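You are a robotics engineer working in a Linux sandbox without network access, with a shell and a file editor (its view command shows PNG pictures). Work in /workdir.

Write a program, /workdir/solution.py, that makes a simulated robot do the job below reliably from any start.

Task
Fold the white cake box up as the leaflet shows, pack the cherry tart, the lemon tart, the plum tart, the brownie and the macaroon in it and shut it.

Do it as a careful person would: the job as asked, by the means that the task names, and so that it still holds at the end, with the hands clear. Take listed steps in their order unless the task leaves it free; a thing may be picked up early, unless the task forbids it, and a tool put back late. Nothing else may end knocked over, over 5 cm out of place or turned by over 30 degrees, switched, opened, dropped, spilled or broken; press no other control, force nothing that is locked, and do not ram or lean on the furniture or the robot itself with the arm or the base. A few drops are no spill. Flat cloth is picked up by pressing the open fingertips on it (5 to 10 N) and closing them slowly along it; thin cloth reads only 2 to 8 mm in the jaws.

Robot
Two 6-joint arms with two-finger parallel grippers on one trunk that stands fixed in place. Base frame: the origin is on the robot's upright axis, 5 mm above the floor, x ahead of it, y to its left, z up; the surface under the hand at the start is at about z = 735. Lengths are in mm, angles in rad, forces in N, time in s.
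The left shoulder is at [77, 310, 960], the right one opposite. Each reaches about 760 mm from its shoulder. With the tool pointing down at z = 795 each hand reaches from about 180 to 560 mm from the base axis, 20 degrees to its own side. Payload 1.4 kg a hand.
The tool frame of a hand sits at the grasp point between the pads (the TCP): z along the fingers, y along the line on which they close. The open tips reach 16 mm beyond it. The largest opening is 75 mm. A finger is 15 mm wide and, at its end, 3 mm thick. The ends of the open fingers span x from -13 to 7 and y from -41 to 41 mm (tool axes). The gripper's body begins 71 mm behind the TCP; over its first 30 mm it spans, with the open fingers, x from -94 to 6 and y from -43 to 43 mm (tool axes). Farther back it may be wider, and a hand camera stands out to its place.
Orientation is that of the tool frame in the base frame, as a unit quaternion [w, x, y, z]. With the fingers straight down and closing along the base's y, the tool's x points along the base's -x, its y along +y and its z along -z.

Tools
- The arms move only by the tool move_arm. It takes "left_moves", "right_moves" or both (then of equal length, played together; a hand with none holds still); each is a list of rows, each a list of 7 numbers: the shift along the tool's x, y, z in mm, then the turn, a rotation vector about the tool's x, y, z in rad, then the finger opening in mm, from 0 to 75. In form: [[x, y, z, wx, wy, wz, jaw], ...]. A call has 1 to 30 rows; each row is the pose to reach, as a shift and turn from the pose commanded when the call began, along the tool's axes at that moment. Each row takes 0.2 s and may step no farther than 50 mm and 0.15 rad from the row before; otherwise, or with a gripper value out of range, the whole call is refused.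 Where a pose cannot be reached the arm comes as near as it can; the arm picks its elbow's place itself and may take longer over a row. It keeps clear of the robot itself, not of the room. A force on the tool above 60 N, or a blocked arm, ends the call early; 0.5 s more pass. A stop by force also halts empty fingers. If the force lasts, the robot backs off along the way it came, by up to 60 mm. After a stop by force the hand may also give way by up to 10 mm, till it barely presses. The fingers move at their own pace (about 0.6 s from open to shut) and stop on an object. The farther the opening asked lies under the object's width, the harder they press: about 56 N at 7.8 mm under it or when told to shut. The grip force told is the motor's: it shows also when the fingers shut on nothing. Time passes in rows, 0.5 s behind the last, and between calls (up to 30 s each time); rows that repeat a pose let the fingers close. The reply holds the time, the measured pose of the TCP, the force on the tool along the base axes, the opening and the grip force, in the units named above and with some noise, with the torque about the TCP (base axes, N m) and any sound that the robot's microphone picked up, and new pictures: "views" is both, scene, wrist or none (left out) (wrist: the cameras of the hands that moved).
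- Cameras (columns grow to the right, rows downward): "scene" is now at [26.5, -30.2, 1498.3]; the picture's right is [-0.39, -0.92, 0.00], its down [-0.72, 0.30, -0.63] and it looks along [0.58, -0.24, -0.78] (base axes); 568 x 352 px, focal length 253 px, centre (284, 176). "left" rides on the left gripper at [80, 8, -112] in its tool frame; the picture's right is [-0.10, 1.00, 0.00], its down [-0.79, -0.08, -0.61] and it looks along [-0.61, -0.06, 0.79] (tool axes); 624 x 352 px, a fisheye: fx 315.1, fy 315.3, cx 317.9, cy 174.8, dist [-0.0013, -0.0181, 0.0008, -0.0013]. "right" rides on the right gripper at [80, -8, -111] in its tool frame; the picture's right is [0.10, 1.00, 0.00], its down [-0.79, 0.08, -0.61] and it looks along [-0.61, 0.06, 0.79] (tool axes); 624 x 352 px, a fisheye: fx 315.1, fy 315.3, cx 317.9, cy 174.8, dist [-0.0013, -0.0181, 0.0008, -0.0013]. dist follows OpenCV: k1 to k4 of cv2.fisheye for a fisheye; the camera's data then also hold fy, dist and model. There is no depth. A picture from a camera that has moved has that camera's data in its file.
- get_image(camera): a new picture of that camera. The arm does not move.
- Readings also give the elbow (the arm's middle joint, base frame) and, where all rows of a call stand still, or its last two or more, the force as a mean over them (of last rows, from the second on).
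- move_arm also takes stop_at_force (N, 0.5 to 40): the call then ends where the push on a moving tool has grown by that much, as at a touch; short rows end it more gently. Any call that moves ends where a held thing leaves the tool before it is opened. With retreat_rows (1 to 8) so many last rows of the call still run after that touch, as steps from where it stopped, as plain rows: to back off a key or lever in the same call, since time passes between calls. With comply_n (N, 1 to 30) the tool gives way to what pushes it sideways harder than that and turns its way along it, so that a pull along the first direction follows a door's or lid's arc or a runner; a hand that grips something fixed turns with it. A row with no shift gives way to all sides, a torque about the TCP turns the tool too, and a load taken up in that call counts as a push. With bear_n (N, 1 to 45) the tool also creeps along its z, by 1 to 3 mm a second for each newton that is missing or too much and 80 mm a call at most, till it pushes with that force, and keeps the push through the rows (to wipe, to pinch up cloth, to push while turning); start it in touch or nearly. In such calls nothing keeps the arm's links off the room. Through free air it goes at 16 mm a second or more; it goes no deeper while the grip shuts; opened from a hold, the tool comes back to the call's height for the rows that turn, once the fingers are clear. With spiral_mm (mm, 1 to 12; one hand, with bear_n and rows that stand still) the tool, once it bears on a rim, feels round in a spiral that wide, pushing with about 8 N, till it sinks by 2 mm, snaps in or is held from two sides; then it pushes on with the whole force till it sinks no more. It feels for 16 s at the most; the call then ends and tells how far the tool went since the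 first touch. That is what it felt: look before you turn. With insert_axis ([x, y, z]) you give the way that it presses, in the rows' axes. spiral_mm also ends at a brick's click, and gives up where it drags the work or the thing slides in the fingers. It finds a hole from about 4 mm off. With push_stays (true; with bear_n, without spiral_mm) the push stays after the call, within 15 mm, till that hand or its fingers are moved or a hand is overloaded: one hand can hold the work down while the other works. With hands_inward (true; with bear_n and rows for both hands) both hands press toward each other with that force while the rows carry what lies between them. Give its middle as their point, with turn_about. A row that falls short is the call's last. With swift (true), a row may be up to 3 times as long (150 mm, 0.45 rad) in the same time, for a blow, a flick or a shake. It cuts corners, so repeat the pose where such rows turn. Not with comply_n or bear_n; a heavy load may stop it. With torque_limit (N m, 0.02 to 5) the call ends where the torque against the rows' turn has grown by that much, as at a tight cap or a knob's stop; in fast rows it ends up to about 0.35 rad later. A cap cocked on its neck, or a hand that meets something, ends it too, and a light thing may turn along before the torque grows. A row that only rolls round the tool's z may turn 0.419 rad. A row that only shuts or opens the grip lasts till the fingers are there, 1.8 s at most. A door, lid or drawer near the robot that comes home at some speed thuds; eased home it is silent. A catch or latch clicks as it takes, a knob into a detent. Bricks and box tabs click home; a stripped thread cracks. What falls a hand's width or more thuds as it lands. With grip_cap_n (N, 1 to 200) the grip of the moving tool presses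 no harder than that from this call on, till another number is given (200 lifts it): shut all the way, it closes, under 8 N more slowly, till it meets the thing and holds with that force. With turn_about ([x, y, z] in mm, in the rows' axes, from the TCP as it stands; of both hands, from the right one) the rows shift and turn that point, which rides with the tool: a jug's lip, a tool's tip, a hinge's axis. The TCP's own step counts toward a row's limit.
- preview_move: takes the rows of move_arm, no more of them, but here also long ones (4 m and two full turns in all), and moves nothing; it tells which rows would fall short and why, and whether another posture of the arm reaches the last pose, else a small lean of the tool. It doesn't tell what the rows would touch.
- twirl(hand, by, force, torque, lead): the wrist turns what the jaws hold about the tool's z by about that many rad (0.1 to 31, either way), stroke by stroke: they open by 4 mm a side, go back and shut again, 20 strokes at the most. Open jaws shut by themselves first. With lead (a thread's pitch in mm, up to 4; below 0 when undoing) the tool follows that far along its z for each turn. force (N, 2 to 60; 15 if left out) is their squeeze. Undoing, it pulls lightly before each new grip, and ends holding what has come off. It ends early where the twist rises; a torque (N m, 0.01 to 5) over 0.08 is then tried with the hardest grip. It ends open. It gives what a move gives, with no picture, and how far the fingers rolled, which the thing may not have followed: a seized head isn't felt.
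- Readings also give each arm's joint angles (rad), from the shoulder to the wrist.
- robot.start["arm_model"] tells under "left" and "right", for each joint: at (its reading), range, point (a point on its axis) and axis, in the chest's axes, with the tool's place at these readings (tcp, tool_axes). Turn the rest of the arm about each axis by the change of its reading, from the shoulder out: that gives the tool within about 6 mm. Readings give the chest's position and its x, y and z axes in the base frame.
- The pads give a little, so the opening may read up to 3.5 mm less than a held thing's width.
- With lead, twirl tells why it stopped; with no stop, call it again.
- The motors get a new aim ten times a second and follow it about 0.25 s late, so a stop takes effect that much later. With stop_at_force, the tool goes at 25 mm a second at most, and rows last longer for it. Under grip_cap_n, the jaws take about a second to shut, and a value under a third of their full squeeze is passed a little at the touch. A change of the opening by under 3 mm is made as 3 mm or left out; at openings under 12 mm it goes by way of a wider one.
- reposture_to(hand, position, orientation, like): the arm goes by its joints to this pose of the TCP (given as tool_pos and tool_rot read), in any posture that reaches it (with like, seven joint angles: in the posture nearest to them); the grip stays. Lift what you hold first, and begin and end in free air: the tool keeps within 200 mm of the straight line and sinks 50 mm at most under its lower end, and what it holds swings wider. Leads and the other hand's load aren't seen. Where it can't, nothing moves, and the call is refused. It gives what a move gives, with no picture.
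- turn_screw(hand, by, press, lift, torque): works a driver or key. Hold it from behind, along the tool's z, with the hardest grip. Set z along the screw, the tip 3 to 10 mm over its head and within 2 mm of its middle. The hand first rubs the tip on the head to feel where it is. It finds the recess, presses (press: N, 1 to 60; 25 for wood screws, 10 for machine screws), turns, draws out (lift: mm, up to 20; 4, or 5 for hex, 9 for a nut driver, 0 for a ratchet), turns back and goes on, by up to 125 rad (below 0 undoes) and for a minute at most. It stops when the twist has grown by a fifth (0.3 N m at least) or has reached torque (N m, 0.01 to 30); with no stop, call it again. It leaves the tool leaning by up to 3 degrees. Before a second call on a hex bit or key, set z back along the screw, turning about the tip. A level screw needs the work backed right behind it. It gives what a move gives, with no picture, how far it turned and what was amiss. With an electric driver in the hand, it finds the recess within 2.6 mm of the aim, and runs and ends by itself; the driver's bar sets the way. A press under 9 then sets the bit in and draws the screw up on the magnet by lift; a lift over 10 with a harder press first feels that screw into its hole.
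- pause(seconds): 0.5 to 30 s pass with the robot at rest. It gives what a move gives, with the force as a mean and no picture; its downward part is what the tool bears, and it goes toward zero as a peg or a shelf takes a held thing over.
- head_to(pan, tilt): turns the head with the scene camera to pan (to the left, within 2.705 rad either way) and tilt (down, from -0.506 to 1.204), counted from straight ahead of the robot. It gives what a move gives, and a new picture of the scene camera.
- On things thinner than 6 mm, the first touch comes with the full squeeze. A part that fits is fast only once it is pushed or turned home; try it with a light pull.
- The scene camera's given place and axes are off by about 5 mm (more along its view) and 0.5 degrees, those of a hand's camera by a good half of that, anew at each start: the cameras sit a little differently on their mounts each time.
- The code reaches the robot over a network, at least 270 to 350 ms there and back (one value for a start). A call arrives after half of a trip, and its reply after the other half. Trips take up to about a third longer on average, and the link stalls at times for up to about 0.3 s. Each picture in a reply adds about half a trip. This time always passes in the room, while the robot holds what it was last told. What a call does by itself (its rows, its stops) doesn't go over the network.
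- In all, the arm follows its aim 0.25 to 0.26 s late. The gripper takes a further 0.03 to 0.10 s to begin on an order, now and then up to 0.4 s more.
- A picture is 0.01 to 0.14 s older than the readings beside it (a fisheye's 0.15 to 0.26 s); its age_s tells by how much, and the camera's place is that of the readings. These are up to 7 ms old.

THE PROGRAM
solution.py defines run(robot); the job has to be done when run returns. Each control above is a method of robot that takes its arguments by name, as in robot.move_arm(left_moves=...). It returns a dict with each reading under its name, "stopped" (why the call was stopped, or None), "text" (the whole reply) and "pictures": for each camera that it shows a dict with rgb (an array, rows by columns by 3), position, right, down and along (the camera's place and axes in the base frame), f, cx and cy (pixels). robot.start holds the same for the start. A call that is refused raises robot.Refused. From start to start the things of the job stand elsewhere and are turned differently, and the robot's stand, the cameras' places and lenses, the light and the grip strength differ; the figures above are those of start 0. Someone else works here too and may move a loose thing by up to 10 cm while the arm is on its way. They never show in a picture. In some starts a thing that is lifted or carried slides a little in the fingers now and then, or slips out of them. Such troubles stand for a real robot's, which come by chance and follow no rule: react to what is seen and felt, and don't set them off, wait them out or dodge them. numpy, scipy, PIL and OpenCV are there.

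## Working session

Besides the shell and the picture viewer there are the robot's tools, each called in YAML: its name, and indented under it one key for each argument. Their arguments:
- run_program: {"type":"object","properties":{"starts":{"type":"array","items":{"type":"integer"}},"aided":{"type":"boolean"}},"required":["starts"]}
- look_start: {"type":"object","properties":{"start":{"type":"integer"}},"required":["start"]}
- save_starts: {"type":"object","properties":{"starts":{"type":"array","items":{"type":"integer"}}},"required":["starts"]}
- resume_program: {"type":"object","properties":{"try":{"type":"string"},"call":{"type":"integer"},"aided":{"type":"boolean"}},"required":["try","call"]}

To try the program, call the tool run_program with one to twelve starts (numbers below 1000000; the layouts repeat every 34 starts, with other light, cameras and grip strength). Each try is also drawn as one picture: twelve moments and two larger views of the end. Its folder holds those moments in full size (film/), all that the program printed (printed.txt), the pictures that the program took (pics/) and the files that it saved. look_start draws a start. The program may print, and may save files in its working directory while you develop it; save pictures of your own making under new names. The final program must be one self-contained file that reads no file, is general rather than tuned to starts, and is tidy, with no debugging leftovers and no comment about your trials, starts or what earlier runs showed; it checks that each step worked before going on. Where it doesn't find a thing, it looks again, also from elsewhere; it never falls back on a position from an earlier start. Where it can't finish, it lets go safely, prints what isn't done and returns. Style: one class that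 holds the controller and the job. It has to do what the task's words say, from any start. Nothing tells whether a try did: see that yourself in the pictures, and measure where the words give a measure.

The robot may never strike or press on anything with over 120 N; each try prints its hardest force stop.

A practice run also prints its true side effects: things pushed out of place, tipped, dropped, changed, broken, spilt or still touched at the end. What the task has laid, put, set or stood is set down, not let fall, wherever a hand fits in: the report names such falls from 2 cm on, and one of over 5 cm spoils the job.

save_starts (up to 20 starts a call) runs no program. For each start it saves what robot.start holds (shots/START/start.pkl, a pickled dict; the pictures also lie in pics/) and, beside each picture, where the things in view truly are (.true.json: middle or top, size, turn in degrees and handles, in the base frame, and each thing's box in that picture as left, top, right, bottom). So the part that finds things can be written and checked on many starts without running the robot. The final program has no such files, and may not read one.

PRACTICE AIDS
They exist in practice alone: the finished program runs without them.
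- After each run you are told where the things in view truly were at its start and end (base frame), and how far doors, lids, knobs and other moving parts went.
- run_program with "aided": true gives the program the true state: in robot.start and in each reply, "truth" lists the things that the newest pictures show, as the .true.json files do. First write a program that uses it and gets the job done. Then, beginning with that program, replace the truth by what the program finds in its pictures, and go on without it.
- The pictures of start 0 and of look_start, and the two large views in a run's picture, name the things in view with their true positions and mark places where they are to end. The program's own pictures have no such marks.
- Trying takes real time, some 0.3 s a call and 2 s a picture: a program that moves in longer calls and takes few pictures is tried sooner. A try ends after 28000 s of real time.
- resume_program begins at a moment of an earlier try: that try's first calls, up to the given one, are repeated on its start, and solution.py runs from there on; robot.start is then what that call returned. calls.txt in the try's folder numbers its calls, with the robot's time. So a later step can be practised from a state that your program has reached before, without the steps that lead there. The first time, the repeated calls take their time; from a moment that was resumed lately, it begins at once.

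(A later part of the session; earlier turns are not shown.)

View /tmp/a.png

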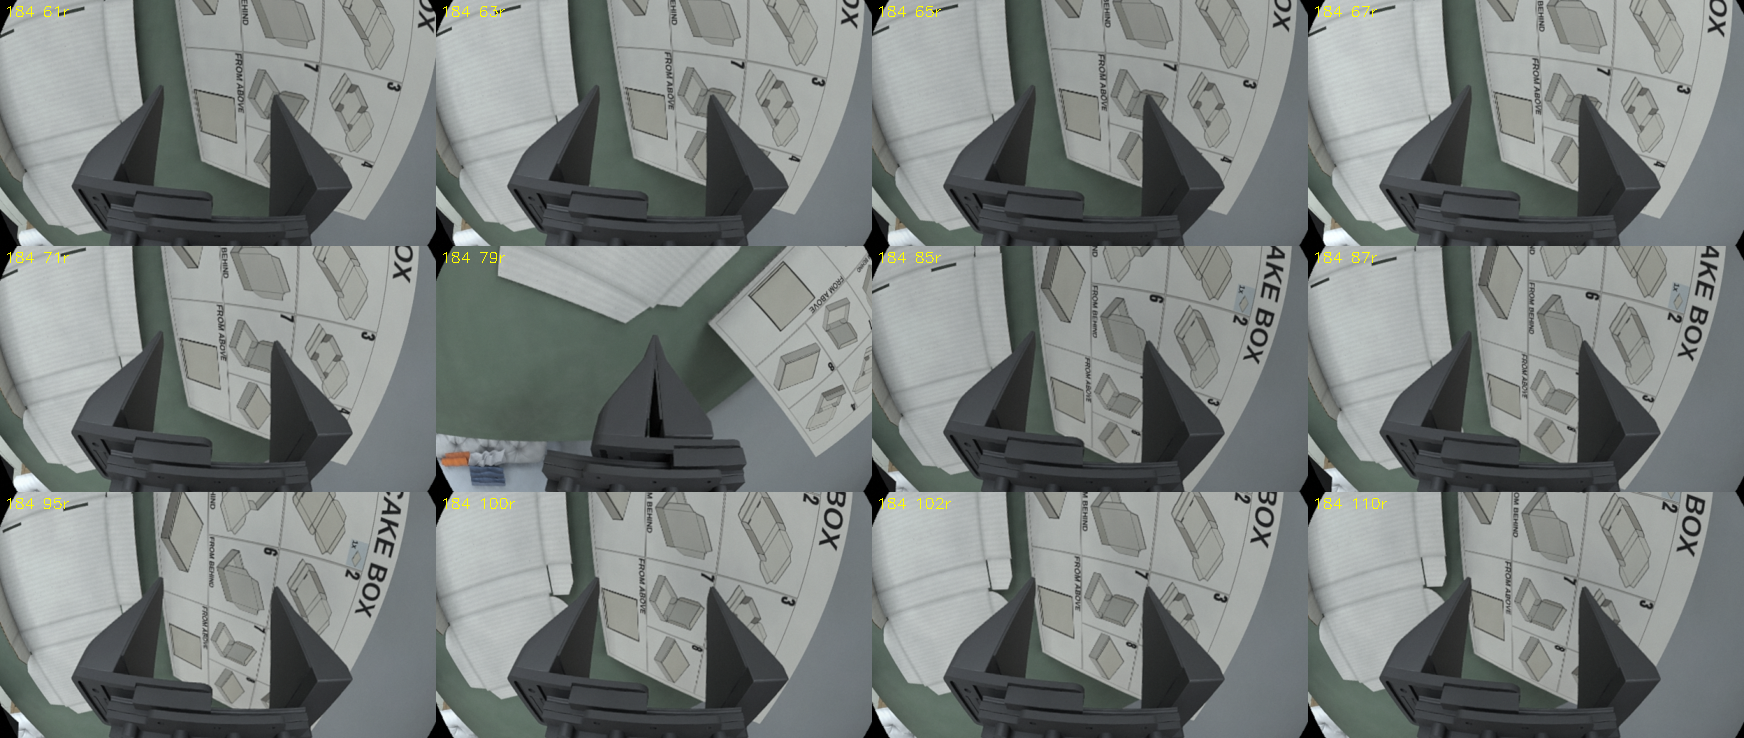

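```bash
cd /workdir && for n in 046 056 060 061 063 071 075 076 077 085 110; do python3 -c "
import json;d=json.load(open('runs/185_start184/pics/${n}_right.json'));print('$n',d['position'],d['right'],d['down'],d['along'])"; done; python3 dev/pv.py 3 1 185_184:46s:56s:60s:71s:85s:110s; cat dev/p1_arm.py
```

```text
046 [504.0, -215.6, 923.3] [0.9737, -0.2193, 0.0615] [-0.2072, -0.7409, 0.6389] [-0.0945, -0.6349, -0.7669]
056 [503.8, -218.8, 927.0] [0.9728, -0.225, 0.0543] [-0.2076, -0.7447, 0.6343] [-0.1023, -0.6283, -0.7712]
060 [505.9, -233.8, 1062.7] [0.8228, -0.271, 0.4995] [-0.5067, -0.7478, 0.4291] [0.2572, -0.6062, -0.7526]
061 [485.5, -230.8, 1039.6] [0.8297, -0.2609, 0.4935] [-0.4961, -0.75, 0.4376] [0.256, -0.6078, -0.7516]
063 [483.6, -230.2, 1050.8] [0.8231, -0.2591, 0.5054] [-0.5006, -0.7511, 0.4303] [0.2681, -0.6072, -0.748]
071 [494.5, -221.6, 1058.1] [0.8249, -0.2408, 0.5115] [-0.4904, -0.7551, 0.4353] [0.2814, -0.6099, -0.7409]
075 [244.6, -276.1, 984.4] [-0.0867, 0.9949, -0.0506] [0.3524, 0.0782, 0.9325] [0.9318, 0.0631, -0.3575]
076 [338.0, -318.2, 897.0] [0.1296, 0.99, 0.0563] [-0.2495, -0.0224, 0.9681] [0.9597, -0.1395, 0.244]
077 [367.9, -246.2, 923.9] [0.1195, 0.9897, 0.079] [-0.2608, -0.0455, 0.9643] [0.958, -0.1359, 0.2527]
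085 [504.0, -145.9, 1060.3] [0.8367, -0.1863, 0.515] [-0.4469, -0.7757, 0.4456] [0.3165, -0.603, -0.7322]
110 [515.5, -206.8, 1070.3] [0.8388, -0.1476, 0.5241] [-0.4296, -0.7708, 0.4704] [0.3346, -0.6197, -0.7099]

class CakeBoxPacker:
    def __init__(self, robot):
        self.robot = robot
        self.reading = dict(robot.start)
        self.chest = np.array([0, 0, robot.start['chest position'][2]])
        self.mount = {hand: np.zeros(3) for hand in HANDS}
        self.x = np.zeros(35 + len(NAMES))
        offsets = [.015, .025, .025, .035, .035, .05]
        self.P = np.diag(np.r_[[300, 300, 12, .001, .001, 2], offsets, SLACK_SD, offsets, SLACK_SD,
                               [5, 5, 7, .009, .009, .009], [.01] * (len(NAMES) - 1)] ** 2)
        self.x[[*PLACE, 2]] = *WORKPLACE, 740.
        self.aim, self.goal = {}, {}
        for hand in HANDS:
            self.aim[hand], self.goal[hand] = self.joints(hand), Way(self.tool(hand), 75.)
        self.rims = self.rim_points()
        self.skin = self.skin_points()
        self.hulls = [ConvexHull(part).equations for part in [FINGER] + BODY]
        self.scenery = {}
        self.table = self.free = np.full(GRID.shape[:2], 100, np.float32)
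        self.calibrated, self.adrift = set(), set()
        self.board = np.zeros(GRID.shape[:2], bool)
        self.white, self.loose, self.packed = {}, {}, {}
        self.clicks = self.failures = 0
        self.slippery = self.stubborn = False

    # ------------------------------------------------------------------ kinematics

    def forward(self, hand, q):
        """The tool's pose at these joint angles, the Jacobian, and a point on each joint's axis."""
        R, t = np.eye(3), self.chest
        points, axes = np.empty((6, 3)), np.empty((6, 3))
        for i in range(6):
            points[i], axes[i] = R @ AXIS_POINTS[i] + t, R @ AXES[i]
            R = R @ rotation(AXES[i] * q[i])
            t = points[i] - R @ AXIS_POINTS[i]
        mirror = MIRROR[hand]
        tool = mirror @ pose(R, t) @ TOOL @ mirror
        points, axes = apply(mirror, points), apply(mirror, axes) * mirror[1, 1]
        return tool, np.vstack([np.cross(axes, tool[:3, 3] - points).T, axes.T]), points

    def solve(self, hand, target, leeway=0.):
        """The joint readings that truly put the tool at the target; None if there are none."""
        M = MIRROR[hand] @ nudged(target, -self.x[SLACK[hand]]) @ MIRROR[hand] @ inverse(TOOL)
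        wrist = apply(M, AXIS_POINTS[5]) - self.chest - AXIS_POINTS[0]
        swing = np.arctan2(wrist[1], wrist[0])
        R = rotation(-swing * UP) @ M[:3, :3]
        pitch, bend, roll = np.arctan2(R[0, 1], R[2, 1]), np.arccos(np.clip(R[1, 1], -1, 1)), np.arctan2(R[1, 0], -R[1, 2])
        pitch = (pitch + np.pi / 2) % (2 * np.pi) - np.pi / 2
        out, up = np.hypot(*wrist[:2]) - 20 - 74 * np.sin(pitch), wrist[2] - 74 * np.cos(pitch)
        upper, fore, kink = 264., np.hypot(60, 245), np.arctan2(60, 245)
        cosine = (out ** 2 + up ** 2 - upper ** 2 - fore ** 2) / (2 * upper * fore)
        if abs(cosine) > 1:
            return None
        elbow = np.arccos(cosine)
        shoulder = np.arctan2(out, up) - np.arctan2(fore * np.sin(elbow), upper + fore * cosine)
        q = np.array([swing, shoulder, elbow + kink, pitch - shoulder - elbow - kink, bend, roll]) - self.x[OFFSETS[hand]]
        return q if np.all((q > SPAN[0] - leeway) & (q < SPAN[1] + leeway)) else None

    def joints(self, hand):
        return np.delete(self.reading[hand + '_joint angles'], 2)

    def read_tool(self, hand):
        return pose(self.forward(hand, self.joints(hand))[0][:3, :3], self.reading[hand + '_tool_pos'])

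    def tool(self, hand, x=None):
        """Where the tool truly is, as far as the filter knows."""
        x = self.x if x is None else x
        q = self.joints(hand)
        bent = gap(self.forward(hand, q)[0], self.forward(hand, q + x[OFFSETS[hand]])[0])
        return nudged(nudged(self.read_tool(hand), bent), x[SLACK[hand]])

    # ------------------------------------------------------------------ motion

    def call(self, name, **arguments):
        before = {hand: self.read_tool(hand) for hand in HANDS}
        reply = getattr(self.robot, name)(**arguments)
        self.reading.update(reply)
        self.clicks += sum(line.count('click') for line in reply['text'].splitlines() if line.startswith('heard'))
        for hand in HANDS:
            moved = gap(before[hand], self.read_tool(hand))
            keep = np.exp(-np.linalg.norm(moved[:3]) / 200 - np.linalg.norm(moved[3:]))
            part = SLACK[hand]
            self.x[part] *= keep
            self.P[part] *= keep
            self.P[:, part] *= keep
            self.P[part, part] += np.diag((1 - keep ** 2) * SLACK_SD ** 2)
        return reply

    def rows(self, hand, ways, speed):
        """Waypoints cut into steps of one row each."""
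        rows, here = [], self.goal[hand]
        for way in ways:
            way = way._replace(jaw=here.jaw if way.jaw is None else way.jaw)
            twist, stride = gap(here.pose, way.pose), .2 * (way.speed or speed)
            count = int(np.ceil(max(np.linalg.norm(twist[:3]) / min(stride, 40), np.abs(way.push - here.push)[:3].max() / 8,
                                    np.linalg.norm(twist[3:]) / min(.12, stride / 120), 1)))
            rows += [Way(nudged(here.pose, twist * share), way.jaw, here.push + (way.push - here.push) * share)
                     for share in np.arange(1, count + 1) / count]
            here = way
        return rows

    def give(self, hand, q, push):
        """How far the soft joints give under a push."""
        return push @ self.forward(hand, q)[1] / STIFFNESS if push.any() else np.zeros(6)

    def sprung(self, hand, q, push):
        """The command under which the joints rest at q and exert the push, or as much of it as they may."""
        give = self.give(hand, q, push)
        return q + give * MOST_GIVE / max(MOST_GIVE, *np.abs(give))

    def aims(self, hand, rows):
        """The joint angles to command for the rows, each joint led by its friction."""
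        aims, at, lead = [], self.joints(hand), 0.
        for row in rows:
            q = self.solve(hand, row.pose, leeway=.1)
            if q is None:
                raise Trouble(f'the {hand} arm cannot reach a pose')
            want = np.clip((q - at) / .003, -1, 1)
            lead = np.where(np.abs(want) > .1, want, .6 * lead)
            at = np.clip(at, q + (lead - 1) * JOINT_LAG, q + (lead + 1) * JOINT_LAG)
            aims.append(self.sprung(hand, q, row.push) + lead * JOINT_LAG)
        return np.clip(aims, SPAN[0] + .004, SPAN[1] - .004)

    def note_rows(self, hand, aims, goals, text):
        """Keeps track of a hand's command. A row that falls short is a call's last, and is gone only in part."""
        aims, goals = [self.aim[hand], *aims], [self.goal[hand], *goals]
        short = re.search(r'row (\d+): [^;]*; short by ([\d.]+) mm', text)
        row = int(short[1]) if short else -1
        self.aim[hand], self.goal[hand] = aims[row], goals[row]
        if short and f'{hand} hand out of reach' in text:
            step = np.linalg.norm(gap(*(self.forward(hand, q)[0] for q in aims[row - 1:row + 1]))[:3])
            self.aim[hand] = aims[row] + (aims[row - 1] - aims[row]) * min(1, float(short[2]) / max(step, 1))
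            self.goal[hand] = goals[row - 1]
            self.adrift.add(hand)

    def note_halt(self):
        """After a stop the robot commands the hands to where they are."""
        for hand in HANDS:
            self.aim[hand], self.goal[hand] = self.joints(hand), Way(self.tool(hand), self.goal[hand].jaw)
            self.adrift.add(hand)

    def move(self, speed=200., hold=0, views=None, grip=None, slips=4, **ways):
        """Takes one or both hands through their waypoints, and holds the last for some rows.

        The robot stops when the card slides out of a grip; the move is then taken up again, so many times at most.
        """
        rows = {hand: self.rows(hand, way, speed) for hand, way in ways.items()}
        count = max(map(len, rows.values())) + hold
        rows = {hand: own + own[-1:] * (count - len(own)) for hand, own in rows.items()}
        aims = {hand: np.vstack([self.aim[hand], self.aims(hand, own)]) for hand, own in rows.items()}
        poses = {hand: [self.forward(hand, q)[0] for q in own] for hand, own in aims.items()}
        places = [0.]
        for k in range(count):
            size = np.max([np.linalg.norm(gap(own[k], own[k + 1]).reshape(2, 3), axis=1) / [48, .144] for own in poses.values()])
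            places += list(np.linspace(k, k + 1, int(size) + 2)[1:])
        for first in range(1, len(places), 30):
            part = places[first:first + 30]
            arguments = {'views': views} if views and part[-1] == count else {}
            if grip:
                arguments['grip_cap_n'] = grip
            sent = {hand: np.transpose([np.interp(part, range(count + 1), own) for own in aims[hand].T]) for hand in rows}
            for hand in rows:
                back = inverse(self.forward(hand, self.aim[hand])[0])
                moves = [back @ self.forward(hand, q)[0] for q in sent[hand]]
                arguments[hand + '_moves'] = [[*map(float, M[:3, 3]), *map(float, rotvec(M[:3, :3])),
                                               float(rows[hand][int(np.ceil(place)) - 1].jaw)] for M, place in zip(moves, part)]
            reply = self.call('move_arm', **arguments)
            for hand in rows:
                self.note_rows(hand, sent[hand], [rows[hand][int(np.ceil(place)) - 1] for place in part], reply['text'])
            if reply['stopped']:
                rest = {hand: [way] for hand, way in self.goal.items() if way.push.any()}
                self.note_halt()
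                slip = re.search(r'row (\d+).*left the tool', reply['stopped'])
                if not (slip and slips):
                    raise Trouble(f"a move ended early ({reply['stopped']})")
                done = min(int(part[int(slip[1]) - 1]), count - 1)
                return self.move(speed, 0, views, grip, slips - 1, **rest | {hand: own[done:] for hand, own in rows.items()})
            if 'out of reach' in reply['text']:
                raise Trouble('a move fell short')
        return reply

    # ------------------------------------------------------------------ keeping clear

    @staticmethod
    def skin_points():
        """Points all over the flat blank, for each panel."""
        skin = {}
        for name, (_, _, _, outline) in PANELS.items():
            low, high = np.min(outline, 0) + .5, np.max(outline, 0) - .5
            grid = np.stack(np.meshgrid(*(np.linspace(a, b, int((b - a) / 11) + 2) for a, b in zip(low, high))), -1)
            grid = grid.reshape(-1, 2)[inside(outline, grid.reshape(-1, 2))]
            skin[name] = np.c_[grid, np.full(len(grid), CARD / 2)]
        return skin

    def box_points(self, x=None):
        box = self.box(x)
        return np.vstack([apply(box @ M, self.skin[name]) for name, M in self.panel_poses(x).items()])

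    def arm_points(self, hand, way=None):
        """Points all over a hand and points along its arm's links: as they are now, or at a waypoint."""
        q = self.joints(hand) if way is None else self.solve(hand, way.pose, leeway=.1)
        tool, _, joints = self.forward(hand, q + self.x[OFFSETS[hand]])
        finger = FILLED[0] + [0, (way or self.goal[hand]).jaw / 2, 0]
        return (apply(tool, np.vstack([finger, finger * [1, -1, 1], *FILLED[1:]])),
                np.linspace(joints[1:4], joints[2:5], 6).reshape(-1, 3))

    def off_trunk(self, hand, way):
        """How far from the trunk the hand is commanded at a waypoint."""
        q = self.solve(hand, way.pose, leeway=.1)
        if q is None:
            return -1000.
        x, y, z = (apply(self.forward(hand, self.sprung(hand, q, way.push))[0], np.vstack(self.hand_parts(way.jaw))) - self.chest).T
        return np.max([x - 178, np.minimum(z + 50, x - 110), np.abs(y) - 470], 0).min()

    def clearance(self, hand, way, points, other=None):
        """How far a hand and its arm stay from the points, the trunk and the other arm (at a waypoint, if given)."""
        to_trunk = self.off_trunk(hand, way)
        if to_trunk < -100:
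            return to_trunk
        other_parts, other_links = self.arm_points(OTHER[hand], other)
        local = apply(inverse(way.pose), np.vstack([points, other_parts]))
        local = local[np.abs(local - [0, 0, -87]).max(1) < 170]
        finger = np.c_[local[:, 0], np.abs(local[:, 1]) - way.jaw / 2, local[:, 2]]
        room = [(own @ hull[:, :3].T + hull[:, 3]).max(1).min(initial=60)
                for own, hull in zip([finger] + [local] * len(BODY), self.hulls)]
        parts, links = self.arm_points(hand, way)
        high = points[points[:, 2] > links[:, 2].min() - 110]
        room += [cdist(links, high).min(initial=110) - 50, cdist(links, other_links).min() - 100,
                 cdist(links, other_parts).min() - 55, cdist(parts, other_links).min() - 55]
        return min(to_trunk, *room)

    def ease(self, hand, way):
        """How far a waypoint lies inside the arm's reach, roughly in mm."""
        q = self.solve(hand, way.pose)
        if q is None:
            return -1000.
        both = np.array([q, self.sprung(hand, q, way.push)])
        to_stretch = 516 * (1 - np.cos((both[:, 2].min() - .24) / 2))
        to_stops = np.minimum(both - SPAN[0], SPAN[1] - both) - [.03, .03, .03, .03, .08, .03]
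        return min(1.5 * (to_stretch - 2), 300 * to_stops.min(), 23 + 130 * (MOST_GIVE - np.abs(self.give(hand, q, way.push)).max()))

    def room(self, hand, ways, points, other=None):
        """The least ease and clearance along waypoints, and table under the fingertips where they press down.

        The other hand is taken to be parked, or at the waypoint given.
        """
        least = 1000.
        for way in ways:
            least = min(least, self.ease(hand, way))
            if way.push[2] < -10:
                tips = apply(way.pose, TIP + np.outer([-.5, .5], [0, way.jaw, 0]))
                least = min(least, sample(self.table, cells(tips)[None]).min())
            if least < 0:
                return least
        for way in ways:
            least = min(least, self.clearance(hand, way, points, other or PARKED[OTHER[hand]]))
            if least < 0:
                break
        return least

    def roomiest(self, options, room):
        """The first option with ample room (a later one after failures), else the one with the most: its room and itself."""
        best, ample = (-1000., None), 0
        for option in options:
            own = room(option)
            if own > min(best[0], AMPLE):
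                best = (own, option)
            ample += own > AMPLE
            if ample > self.failures:
                break
        return best

    def obstacles(self, box=True):
        points = np.vstack([np.zeros((0, 3)), *self.scenery.values(), *([self.box_points(), self.contents()] if box else [])])
        return points[points[:, 2] > self.x[2] + 6]

    def lifted(self, hand, M, height):
        """The pose raised, and drawn in towards the shoulder as far as its reach needs."""
        inward = unit((SHOULDER[hand] - M[:3, 3]) * [1, 1, 0])
        for shift in (0, 1, -1, 2, -2, 3, 4, 6):
            raised = pose(p=height * (UP + shift * inward / 8)) @ M
            if not height or self.ease(hand, Way(raised)) > 0:
                return raised
        return None

    def route(self, hand, target, jaw):
        """Waypoints up, across and down to the target that keep as clear of everything as can be."""
        here, points, routes = self.goal[hand], self.obstacles(), []
        tightest = min(self.clearance(hand, Way(here.pose, here.jaw), points[:0]), 0) - 5
        for level in self.x[2] + np.array([45, 90, 140, 200, 260, 320]):
            ends = [self.lifted(hand, M, max(0., level - M[2, 3])) for M in (here.pose, target)]
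            a, b = (None if M is None else self.solve(hand, M, leeway=.1) for M in ends)
            if a is None or b is None:
                continue
            if min(self.clearance(hand, Way(*row[:2]), points[:0]) for row in self.rows(hand, [Way(ends[0])], 200)) < tightest:
                break
            across = [Way(nudged(self.forward(hand, q + self.x[OFFSETS[hand]])[0], self.x[SLACK[hand]]), jaw)
                      for q in np.linspace(a, b, int(np.abs(b - a).max() / .08) + 2)]
            lowest = min(apply(way.pose, np.vstack(self.hand_parts(jaw)))[:, 2].min() for way in across) - self.x[2]
            room = min(lowest, *(self.clearance(hand, way, points) for way in across))
            routes.append((room, [Way(ends[0], here.jaw), *across[1:], Way(target, jaw, speed=120)]))
            if room > 18:
                break
        room, ways = max(routes, key=lambda route: route[0], default=(-1, None))
        if room < 0:
            raise Trouble(f'there is no clear way for the {hand} hand')
        return ways

    def travel(self, hand, target, jaw, **options):
        """Takes a hand to a pose in free air. After a stop, which shifts the arm's command, that is set anew there."""
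        ways = self.route(hand, target, jaw)
        if hand in self.adrift:
            self.move(**{hand: ways})
            tool, ways = self.forward(hand, self.aim[hand])[0], ways[-1:]
            self.call('reposture_to', hand=hand, position=tool[:3, 3].tolist(), like=np.insert(self.aim[hand], 2, 0).tolist(),
                      orientation=np.roll(Rotation.from_matrix(tool[:3, :3]).as_quat(), 1).tolist())
            self.adrift.remove(hand)
        return self.move(**{hand: ways}, **options)

    def park(self, *hands):
        for hand in hands:
            if hand in self.adrift or np.abs(gap(self.goal[hand].pose, PARKED[hand].pose)).max() > .01:
                self.travel(hand, PARKED[hand].pose, 75., grip=200)

    @staticmethod
    def downward(hand, point, roll=0., lean=0.):
        """Axes of a hand over a point: its camera turned by roll from the shoulder's side, its fingers leaning away."""
        out = unit((point - SHOULDER[hand]) * [1, 1, 0])
        across = np.cross(UP, out)
        return about(across, -lean) @ about(UP, roll) @ np.array([-out, across, -UP]).T

    def vantage(self, hand, point, distance, rolls=(0, 40, -40, 80, -80)):
        """A clear pose from which the hand's camera sees the point, just above the fingertips."""
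        points = self.obstacles()
        for lean in (0, 15, -15, 30, 45, 58):
            for roll in rolls:
                R = self.downward(hand, point, roll, lean)
                M = pose(R, point - R @ ([80, 0, -112] + distance * unit([-.52, 0, 1])))
                if self.room(hand, [Way(M, 75.)], points) > 12:
                    return M
        raise Trouble(f'the {hand} camera cannot be brought to look at a place')
```

View /tmp/a.png

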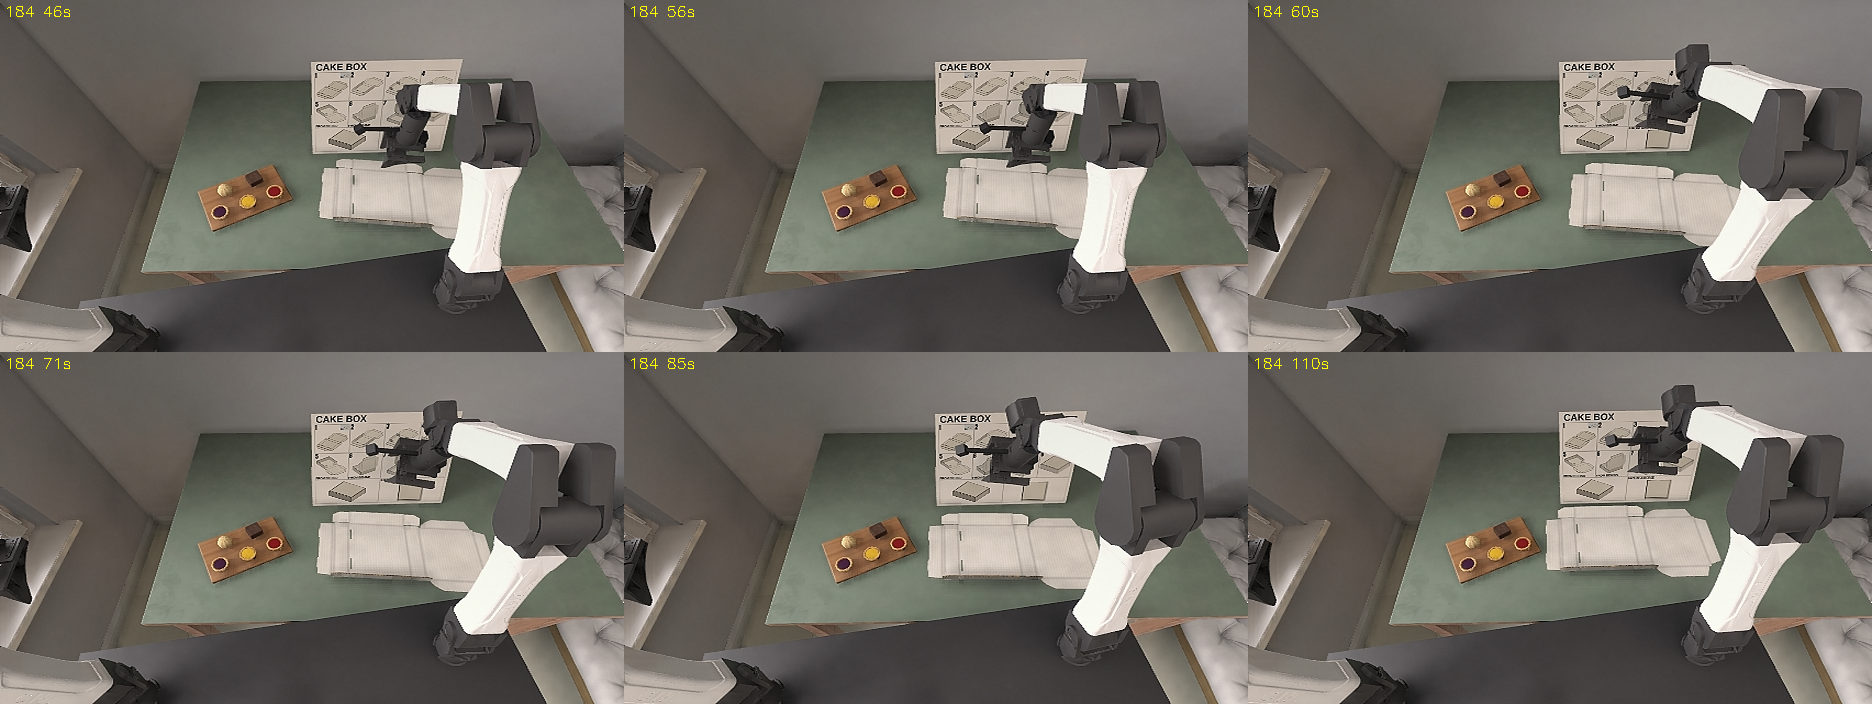

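```bash
cd /workdir && cat > solution.py <<'P'
def run(robot):
    print(robot.start['stopped']); print(robot.start['text'][:1500])
P
cat > dev/ds.py <<'P'
"""how far the measured pose is from the aim, after calls that end without a push"""
from logs import *
import lib,collections
S=lib.CakeBoxPacker.__new__(lib.CakeBoxPacker); out=[]; lines=collections.Counter()
import re
for run in runs(sys.argv[1]):
    try: L=load(run)
    except Exception as e: continue
    for (n,r,e),(_,_,f) in zip(L[1:-1],L[2:]):
        st=f['pre']; S.chest=st['chest']
        for l in r['text'].split('\n'):
            if not re.match(r'(t|left_|right_|chest|head|picture|heard)',l): lines[re.sub(r'[\d.]+','N',l)[:230]]+=1
        for h in lib.HANDS:
            g=lib.gap(S.forward(h,st['aim'][h])[0],S.forward(h,np.delete(st['reading'][h+'_joint angles'],2))[0])
            if not np.any(st['goal'][h][2]): out.append((np.linalg.norm(g[:3]),np.linalg.norm(g[3:]),run,e['n'],h,e['tag'],bool(r.get('pictures'))))
out.sort(reverse=True)
for o in out[:14]: print(f'{o[0]:.0f} {o[1]:.2f}',*o[2:])
print('with pictures'); 
for o in [o for o in out if o[-1]][:12]: print(f'{o[0]:.0f} {o[1]:.2f}',*o[2:])
print(np.percentile([o[0] for o in out],[50,90,99,99.9]),len(out))
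for l,c in lines.most_common(25): print(c,l)
P
ls runs/*/log.pkl | sed 's/runs.//; s/_.*//' | uniq -c | tail -14 | tr '\n' ';'; cd dev; time python3 ds.py '1[78][0789]_*'
```

```text
     12 169;      6 170;      9 171;      8 172;      8 173;      2 174;     12 175;     10 178;      1 179;      1 180;      3 181;      2 182;      3 184;      2 186;36 0.04 178_start139 144 left attempt/double_wall/squeeze_home False
35 0.03 178_start134 135 left attempt/double_wall/squeeze_home False
32 0.03 178_start139 143 left attempt/double_wall/squeeze_home False
31 0.02 178_start134 134 left attempt/double_wall/squeeze_home False
28 0.08 170_start106 210 left take/close_on/close_on False
28 0.02 178_start139 142 left attempt/double_wall/squeeze_home False
27 0.02 178_start134 133 left attempt/double_wall/squeeze_home False
26 0.02 178_start143 150 left attempt/double_wall/squeeze_home False
26 0.07 178_start134 139 left attempt/double_wall/squeeze_home True
26 0.03 178_start152 165 left attempt/double_wall/squeeze_home False
25 0.06 178_start139 148 left attempt/double_wall/squeeze_home True
24 0.06 178_start143 157 left attempt/double_wall/squeeze_home True
24 0.03 178_start152 166 left attempt/double_wall/squeeze_home False
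23 0.02 178_start134 132 left attempt/double_wall/squeeze_home False
with pictures
26 0.07 178_start134 139 left attempt/double_wall/squeeze_home True
25 0.06 178_start139 148 left attempt/double_wall/squeeze_home True
24 0.06 178_start143 157 left attempt/double_wall/squeeze_home True
10 0.02 170_start142 108 left run/exp/take True
9 0.02 178_start152 99 right exp/attempt/fold_ear True
9 0.01 178_start152 77 right stroke_flap/unbend/unbend True
9 0.02 178_start143 9 left draw_board/draw/hover True
9 0.02 178_start136 9 left draw_board/draw_board/draw True
9 0.02 178_start160 90 left exp/attempt/fold_ear True
8 0.02 178_start161 77 right stroke_flap/unbend/unbend True
8 0.02 178_start161 7 left survey/take_stock/calibrate True
8 0.02 178_start160 40 right stroke_flap/unbend/unbend True
[ 2.5  5.2 11.7 27.6] 5200
1770 left joints allow a turn about the tool's z of: [N, -N]
1389 right joints allow a turn about the tool's z of: [N, -N]
153 stopped in row N (left hand): the held thing left the tool; the commanded pose is now the measured one
47 stops so far: N, the hardest at N N
10 right joints allow a turn about the tool's z of: [N, N]
4 left hand out of reach, approached as far as the arm can: row N (row N: the arm would meet the other arm; short by N mm and N rad)
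2 stopped in row N (left hand): the force on the tool passed its limit at N N (the readings are from after the stop); the commanded pose is now the measured one
1 right hand out of reach, approached as far as the arm can: row N (row N: the arm would meet the other arm; short by N mm and N rad)
1 stopped in row N (right hand): the held thing left the tool; the commanded pose is now the measured one
real	0m3.870s
user	0m2.930s
sys	0m0.718s
```

resume_program:
  try: "185_start184"
  call: 48

```text
start 184: the program ran to its end; ended at 182 s after 0 calls; force stops 0; side effects: none; picture: runs/187_start184/film.png
truly, at the start (base frame, mm): white cake box middle [394.0, -280.0, 737.0], turned 165.0 degrees; cherry tart middle [428.0, 33.0, 758.0], turned -72.0 degrees; white cake box inside top [394.0, -282.0, 739.0], turned 165.0 degrees; lemon tart middle [405.0, 109.0, 758.0], turned -35.0 degrees; plum tart middle [381.0, 186.0, 758.0], turned 2.0 degrees; brownie middle [489.0, 89.0, 759.0], turned -64.0 degrees; macaroon middle [462.0, 175.0, 760.0], turned -72.0 degrees; cooling board middle [440.0, 121.0, 741.0], turned 18.0 degrees; white cake box right front ear middle [309.0, -145.0, 737.0], turned to -0.0 degrees (shut 90.0, open 0.0); white cake box wall top middle [428.0, -154.0, 737.0], turned to 0.0 degrees (shut 90.0, open 0.0); white cake box right side middle [281.0, -250.0, 737.0], turned to -0.0 degrees (shut 90.0, open 0.0); white cake box front wall middle [422.0, -177.0, 737.0], turned to -0.1 degrees (shut 90.0, open 0.0); white cake box inner wall middle [434.0, -131.0, 737.0], turned to 0.0 degrees (shut 90.0, open 0.0); white cake box right back ear middle [254.0, -353.0, 737.0], turned to 0.0 degrees (shut 90.0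, open 0.0); white cake box left front ear middle [535.0, -206.0, 737.0], turned to -0.0 degrees (shut 90.0, open 0.0); white cake box back wall middle [366.0, -384.0, 737.0], turned to -0.0 degrees (shut 90.0, open 0.0)
truly, at the end (base frame, mm): white cake box middle [357.0, -272.0, 737.0], turned 166.0 degrees; cherry tart middle [428.0, 33.0, 758.0], turned -72.0 degrees; white cake box inside top [357.0, -274.0, 739.0], turned 166.0 degrees; lemon tart middle [405.0, 109.0, 758.0], turned -35.0 degrees; plum tart middle [381.0, 186.0, 758.0], turned 2.0 degrees; brownie middle [489.0, 89.0, 759.0], turned -64.0 degrees; macaroon middle [462.0, 175.0, 760.0], turned -72.0 degrees; box leaflet middle [647.0, -320.0, 868.0], turned -97.0 degrees; white cake box left side middle [469.0, -299.0, 746.0], turned to 25.5 degrees (shut 90.0, open 0.0); white cake box left front ear middle [494.0, -193.0, 746.0], turned to 0.0 degrees (shut 90.0, open 0.0); white cake box left back ear middle [444.0, -403.0, 746.0], turned to 0.1 degrees (shut 90.0, open 0.0); white cake box front wall middle [382.0, -168.0, 737.0], turned to 0.1 degrees (shut 90.0, open 0.0); white cake box back wall middle [332.0, -376.0, 737.0], turned to 0.1 degrees (shut 90.0, open 0.0); white cake box wall top middle [388.0, -145.0, 737.0], turned to -0.0 degrees (shut 90.0, open 0.0); white cake box left lid wing middle [412.0, -503.0, 737.0], turned to 0.0 degrees (shut 90.0, open 0.0); white cake box inner wall middle [393.0, -122.0, 737.0], turned to -0.0 degrees (shut 90.0, open 0.0)
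truly, parts that move: white cake box right front ear turns from 90 (shut) to 0 (open) degrees: -0 at the start, -14.6 to 1.2 on the way, 1.2 at the end; white cake box wall top turns from 90 (shut) to 0 (open) degrees: 0 at the start, 0 to 0 on the way, -0 at the end; white cake box right side turns from 90 (shut) to 0 (open) degrees: -0 at the start, -0 to 141.3 on the way, 82.7 at the end; white cake box front wall turns from 90 (shut) to 0 (open) degrees: -0.1 at the start, -0.1 to 0.1 on the way, 0.1 at the end; white cake box inner wall turns from 90 (shut) to 0 (open) degrees: 0 at the start, 0 to 0 on the way, -0 at the end; white cake box right back ear turns from 90 (shut) to 0 (open) degrees: 0 at the start, -14.5 to 1.2 on the way, 1.2 at the end; white cake box left front ear turns from 90 (shut) to 0 (open) degrees: -0 at the start, -0 to -0 on the way, 0 at the end; white cake box back wall turns from 90 (shut) to 0 (open) degrees: -0 at the start, -0 to 0.1 on the way, 0.1 at the end
None
t: 181.4
left_tool_pos: [242.4, 485.1, 1003.1]
left_tool_rot: [-0.031, 0.02, 0.999, 0.002]
left_ft_force: [1.1, 0.2, -0.2]
left_moment: [-0.02, 0.02, 0.01]
left_gripper_width: 75.1
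left_grasp_force: 0.1
left_joint angles: [-0.656, 0.117, 0.0, 1.623, 1.449, 1.613, -0.696]
left_elbow: [100.0, 331.2, 1222.1]
right_tool_pos: [542.4, -312.6, 957.4]
right_tool_rot: [0.159, 0.798, 0.541, 0.214]
right_ft_force: [-1.2, 0.5, -1.1]
right_moment: [0.02, -0.01, -0.03]
right_gripper_width: 74.5
right_grasp_force: 0.0
right_joint angles: [-0.129, 0.314, 0.0, 1.717, 0.572, 1.525, 1.833]
right_elbow: [161.2, -313.1, 1211.1]
right joints allow a turn about the tool's z of: [0.175, -4.014]
chest position: [-0.1, -0.3, 960.0]
chest axes: [[1.0, 0.0, 0.0], [0.0, 1.0, 0.0], [0.0, 0.0, 1.0]]
head pan, tilt: [-0.152, 1.002]
```

```bash
cd /workdir && grep -n "hover(" dev/p*.py | cut -c1-170; cat dev/ed.py; cp solution.py /tmp/sol_print.py; cd dev; python3 - <<'P'
from ed import sub
sub('p2_see.py',"return max(np.arange(0., highest, 2), key=merit)","return max(np.arange(-SPLAY * ('ear' in name), highest, 2), key=merit)")
sub('p2_see.py',"(9. if name == 'back' else 2.) * (self.angle(name) > FLAT)","(9. if name == 'back' else 2.) * (abs(self.angle(name)) > FLAT)")
sub('p0_head.py',"# For the flaps that can be bent","# Bending a side far over splays its ears outward, by up to this angle.\nSPLAY = 56.\n\n# For the flaps that can be bent")
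P
cat p[0-9]*_*.py dbg.py > lib.py
cat > et.py <<'P'
"""ear estimates on logged pictures"""
from logs import *
import lib
def revive(L,i):
    S=lib.CakeBoxPacker.__new__(lib.CakeBoxPacker); st=copy.deepcopy(L[i+1][2]['pre']); S.__dict__.update(st); S.goal={h:lib.Way(*g) for h,g in S.goal.items()}
    S.rims=RIMS; S.skin=SKIN; S.x,S.P,_,S.mount=copy.deepcopy(L[i][2]['see']); return S
RIMS=lib.CakeBoxPacker.rim_points(); SKIN=lib.CakeBoxPacker.skin_points()
def truth(r,n):
    return next((t['now'] for t in r.get('truth',[]) if lib.TN.get(t['name'].replace('white cake box ',''))==n),np.nan)
def go(S,r,n,*ch):
    try: t=S.see(r,*ch)
    except lib.Trouble: return 'TROUBLE'
    i=lib.NAMES.index(n); return f'{S.angle(n):4.0f} s{S.angle(lib.PANELS[n][0]):3.0f} {t[0,i]:2.0f}/{t[1,i]:2.0f}'
if __name__=='__main__':
  for pat in sys.argv[1:]:
    for run in runs(pat):
        L=load(run); last=None
        for i,(_,r,e) in enumerate(L[:-1]):
            if not e or 'see' not in e: continue
            ch=e['see'][2]
            if len(ch)==2 and 'ear' in ch[1] and 'fold_ear' in e['tag']:
                side,n=ch; h=L[last][1]
                a=go(revive(L,last),h,n,n)
                S=revive(L,last); S.loosen(**{n:(93 if n[0]=='b' else 74,8)}); b=go(S,h,n,side,n)
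                c=go(revive(L,i),r,n,side,n)
                print(run,e['n'],n,f'| true {truth(h,n):4.0f} s{truth(h,side):3.0f} | A {a} | B {b} | true {truth(r,n):4.0f} s{truth(r,side):3.0f} C {c}',flush=True)
            last=i
P
(OMP_NUM_THREADS=1 python3 et.py '186_*' '178_*' > /tmp/et1.txt 2>&1 &) ; (OMP_NUM_THREADS=1 python3 et.py '175_*' > /tmp/et2.txt 2>&1 &) ; sleep 1
```

```text
dev/p4_fold.py:38:    def hover(self, hand, make, views='both'):
dev/p4_fold.py:123:            self.hover(stance.hand, lambda: plan()[0])
dev/p4_fold.py:234:        self.hover(hold.hand, lambda: at(65))
dev/p4_fold.py:287:        self.hover(hand, lambda: self.tip_ways(name, *option)[0][0])
dev/p4_fold.py:356:                self.hover(hand, lambda: self.ear_ways(name, stance)[0])
dev/p4_fold.py:495:            self.hover(hold.hand, lambda: self.holding(hold, 75))
dev/p4_fold.py:512:                self.hover(roller.hand, lambda: over(70))
dev/p4_fold.py:560:        self.hover('right', lambda: self.raise_ways(*option)[0][0])
dev/p5_plan.py:77:            self.hover(hand, lambda: at(self.x[PLACE], 70, 44))
dev/p5_plan.py:108:        self.hover(hand, lambda: ways(option)[0])
dev/p7_shut.py:105:        self.hover('right', lambda: self.lid_ways(rear)[0][0], 'scene')
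dev/p7_shut.py:106:        self.hover('left', lambda: at((25, 60)))
def sub(p,a,b):
    t=open(p).read(); assert t.count(a)==1,(p,a,t.count(a)); open(p,'w').write(t.replace(a,b))
```

resume_program:
  try: "185_start184"
  call: 47

```text
start 184: the program ran to its end; ended at 178 s after 0 calls; force stops 0; side effects: cake box is still touched; picture: runs/188_start184/film.png
truly, at the start (base frame, mm): white cake box middle [394.0, -280.0, 737.0], turned 165.0 degrees; cherry tart middle [428.0, 33.0, 758.0], turned -72.0 degrees; white cake box inside top [394.0, -282.0, 739.0], turned 165.0 degrees; lemon tart middle [405.0, 109.0, 758.0], turned -35.0 degrees; plum tart middle [381.0, 186.0, 758.0], turned 2.0 degrees; brownie middle [489.0, 89.0, 759.0], turned -64.0 degrees; macaroon middle [462.0, 175.0, 760.0], turned -72.0 degrees; cooling board middle [440.0, 121.0, 741.0], turned 18.0 degrees; white cake box right front ear middle [309.0, -145.0, 737.0], turned to -0.0 degrees (shut 90.0, open 0.0); white cake box wall top middle [428.0, -154.0, 737.0], turned to 0.0 degrees (shut 90.0, open 0.0); white cake box right side middle [281.0, -250.0, 737.0], turned to -0.0 degrees (shut 90.0, open 0.0); white cake box front wall middle [422.0, -177.0, 737.0], turned to -0.1 degrees (shut 90.0, open 0.0); white cake box inner wall middle [434.0, -131.0, 737.0], turned to 0.0 degrees (shut 90.0, open 0.0); white cake box right back ear middle [254.0, -353.0, 737.0], turned to 0.0 degrees (shut 90.0, open 0.0); white cake box left front ear middle [535.0, -206.0, 737.0], turned to -0.0 degrees (shut 90.0, open 0.0); white cake box back wall middle [366.0, -384.0, 737.0], turned to -0.0 degrees (shut 90.0, open 0.0)
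truly, at the end (base frame, mm): white cake box middle [357.0, -272.0, 737.0], turned 167.0 degrees; cherry tart middle [428.0, 33.0, 758.0], turned -72.0 degrees; white cake box inside top [357.0, -274.0, 738.0], turned 167.0 degrees; lemon tart middle [405.0, 109.0, 758.0], turned -35.0 degrees; plum tart middle [381.0, 186.0, 758.0], turned 2.0 degrees; brownie middle [489.0, 89.0, 759.0], turned -64.0 degrees; macaroon middle [462.0, 175.0, 760.0], turned -72.0 degrees; white cake box left side middle [469.0, -299.0, 746.0], turned to 25.5 degrees (shut 90.0, open 0.0); white cake box left back ear middle [444.0, -403.0, 746.0], turned to 0.1 degrees (shut 90.0, open 0.0); white cake box left front ear middle [494.0, -193.0, 746.0], turned to 0.0 degrees (shut 90.0, open 0.0); white cake box front wall middle [382.0, -168.0, 737.0], turned to 0.1 degrees (shut 90.0, open 0.0); white cake box back wall middle [332.0, -377.0, 737.0], turned to 0.1 degrees (shut 90.0, open 0.0); white cake box wall top middle [388.0, -145.0, 737.0], turned to -0.0 degrees (shut 90.0, open 0.0); white cake box inner wall middle [393.0, -122.0, 737.0], turned to -0.0 degrees (shut 90.0, open 0.0); box leaflet middle [647.0, -320.0, 868.0], turned -97.0 degrees; white cake box right side middle [261.0, -249.0, 758.0], turned to 82.7 degrees (shut 90.0, open 0.0)
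truly, parts that move: white cake box right front ear turns from 90 (shut) to 0 (open) degrees: -0 at the start, -14.6 to 1.2 on the way, 1.2 at the end; white cake box wall top turns from 90 (shut) to 0 (open) degrees: 0 at the start, 0 to 0 on the way, -0 at the end; white cake box right side turns from 90 (shut) to 0 (open) degrees: -0 at the start, -0 to 141.3 on the way, 82.7 at the end; white cake box front wall turns from 90 (shut) to 0 (open) degrees: -0.1 at the start, -0.1 to 0.1 on the way, 0.1 at the end; white cake box inner wall turns from 90 (shut) to 0 (open) degrees: 0 at the start, 0 to 0 on the way, -0 at the end; white cake box right back ear turns from 90 (shut) to 0 (open) degrees: 0 at the start, -14.5 to 1.2 on the way, 1.2 at the end; white cake box left front ear turns from 90 (shut) to 0 (open) degrees: -0 at the start, -0 to -0 on the way, 0 at the end; white cake box back wall turns from 90 (shut) to 0 (open) degrees: -0 at the start, -0 to 0.1 on the way, 0.1 at the end
None
t: 177.5
left_tool_pos: [242.4, 485.1, 1003.1]
left_tool_rot: [-0.031, 0.02, 0.999, 0.002]
left_ft_force: [1.0, 0.2, -0.2]
left_moment: [-0.02, 0.02, 0.01]
left_gripper_width: 75.1
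left_grasp_force: 0.1
left_joint angles: [-0.656, 0.117, 0.0, 1.623, 1.449, 1.613, -0.696]
left_elbow: [100.0, 331.2, 1222.1]
right_tool_pos: [456.4, -297.5, 774.2]
right_tool_rot: [0.233, 0.78, 0.554, 0.174]
right_ft_force: [-0.6, 0.0, 2.9]
right_moment: [0.08, 0.03, -0.02]
right_gripper_width: 41.0
right_grasp_force: 0.0
right_joint angles: [-0.037, 0.457, 0.0, 2.442, -0.33, 1.723, 1.826]
right_elbow: [196.2, -305.1, 1197.1]
right joints allow a turn about the tool's z of: [0.175, -4.014]
chest position: [-0.1, -0.3, 960.0]
chest axes: [[1.0, 0.0, 0.0], [0.0, 1.0, 0.0], [0.0, 0.0, 1.0]]
head pan, tilt: [-0.152, 1.002]
```

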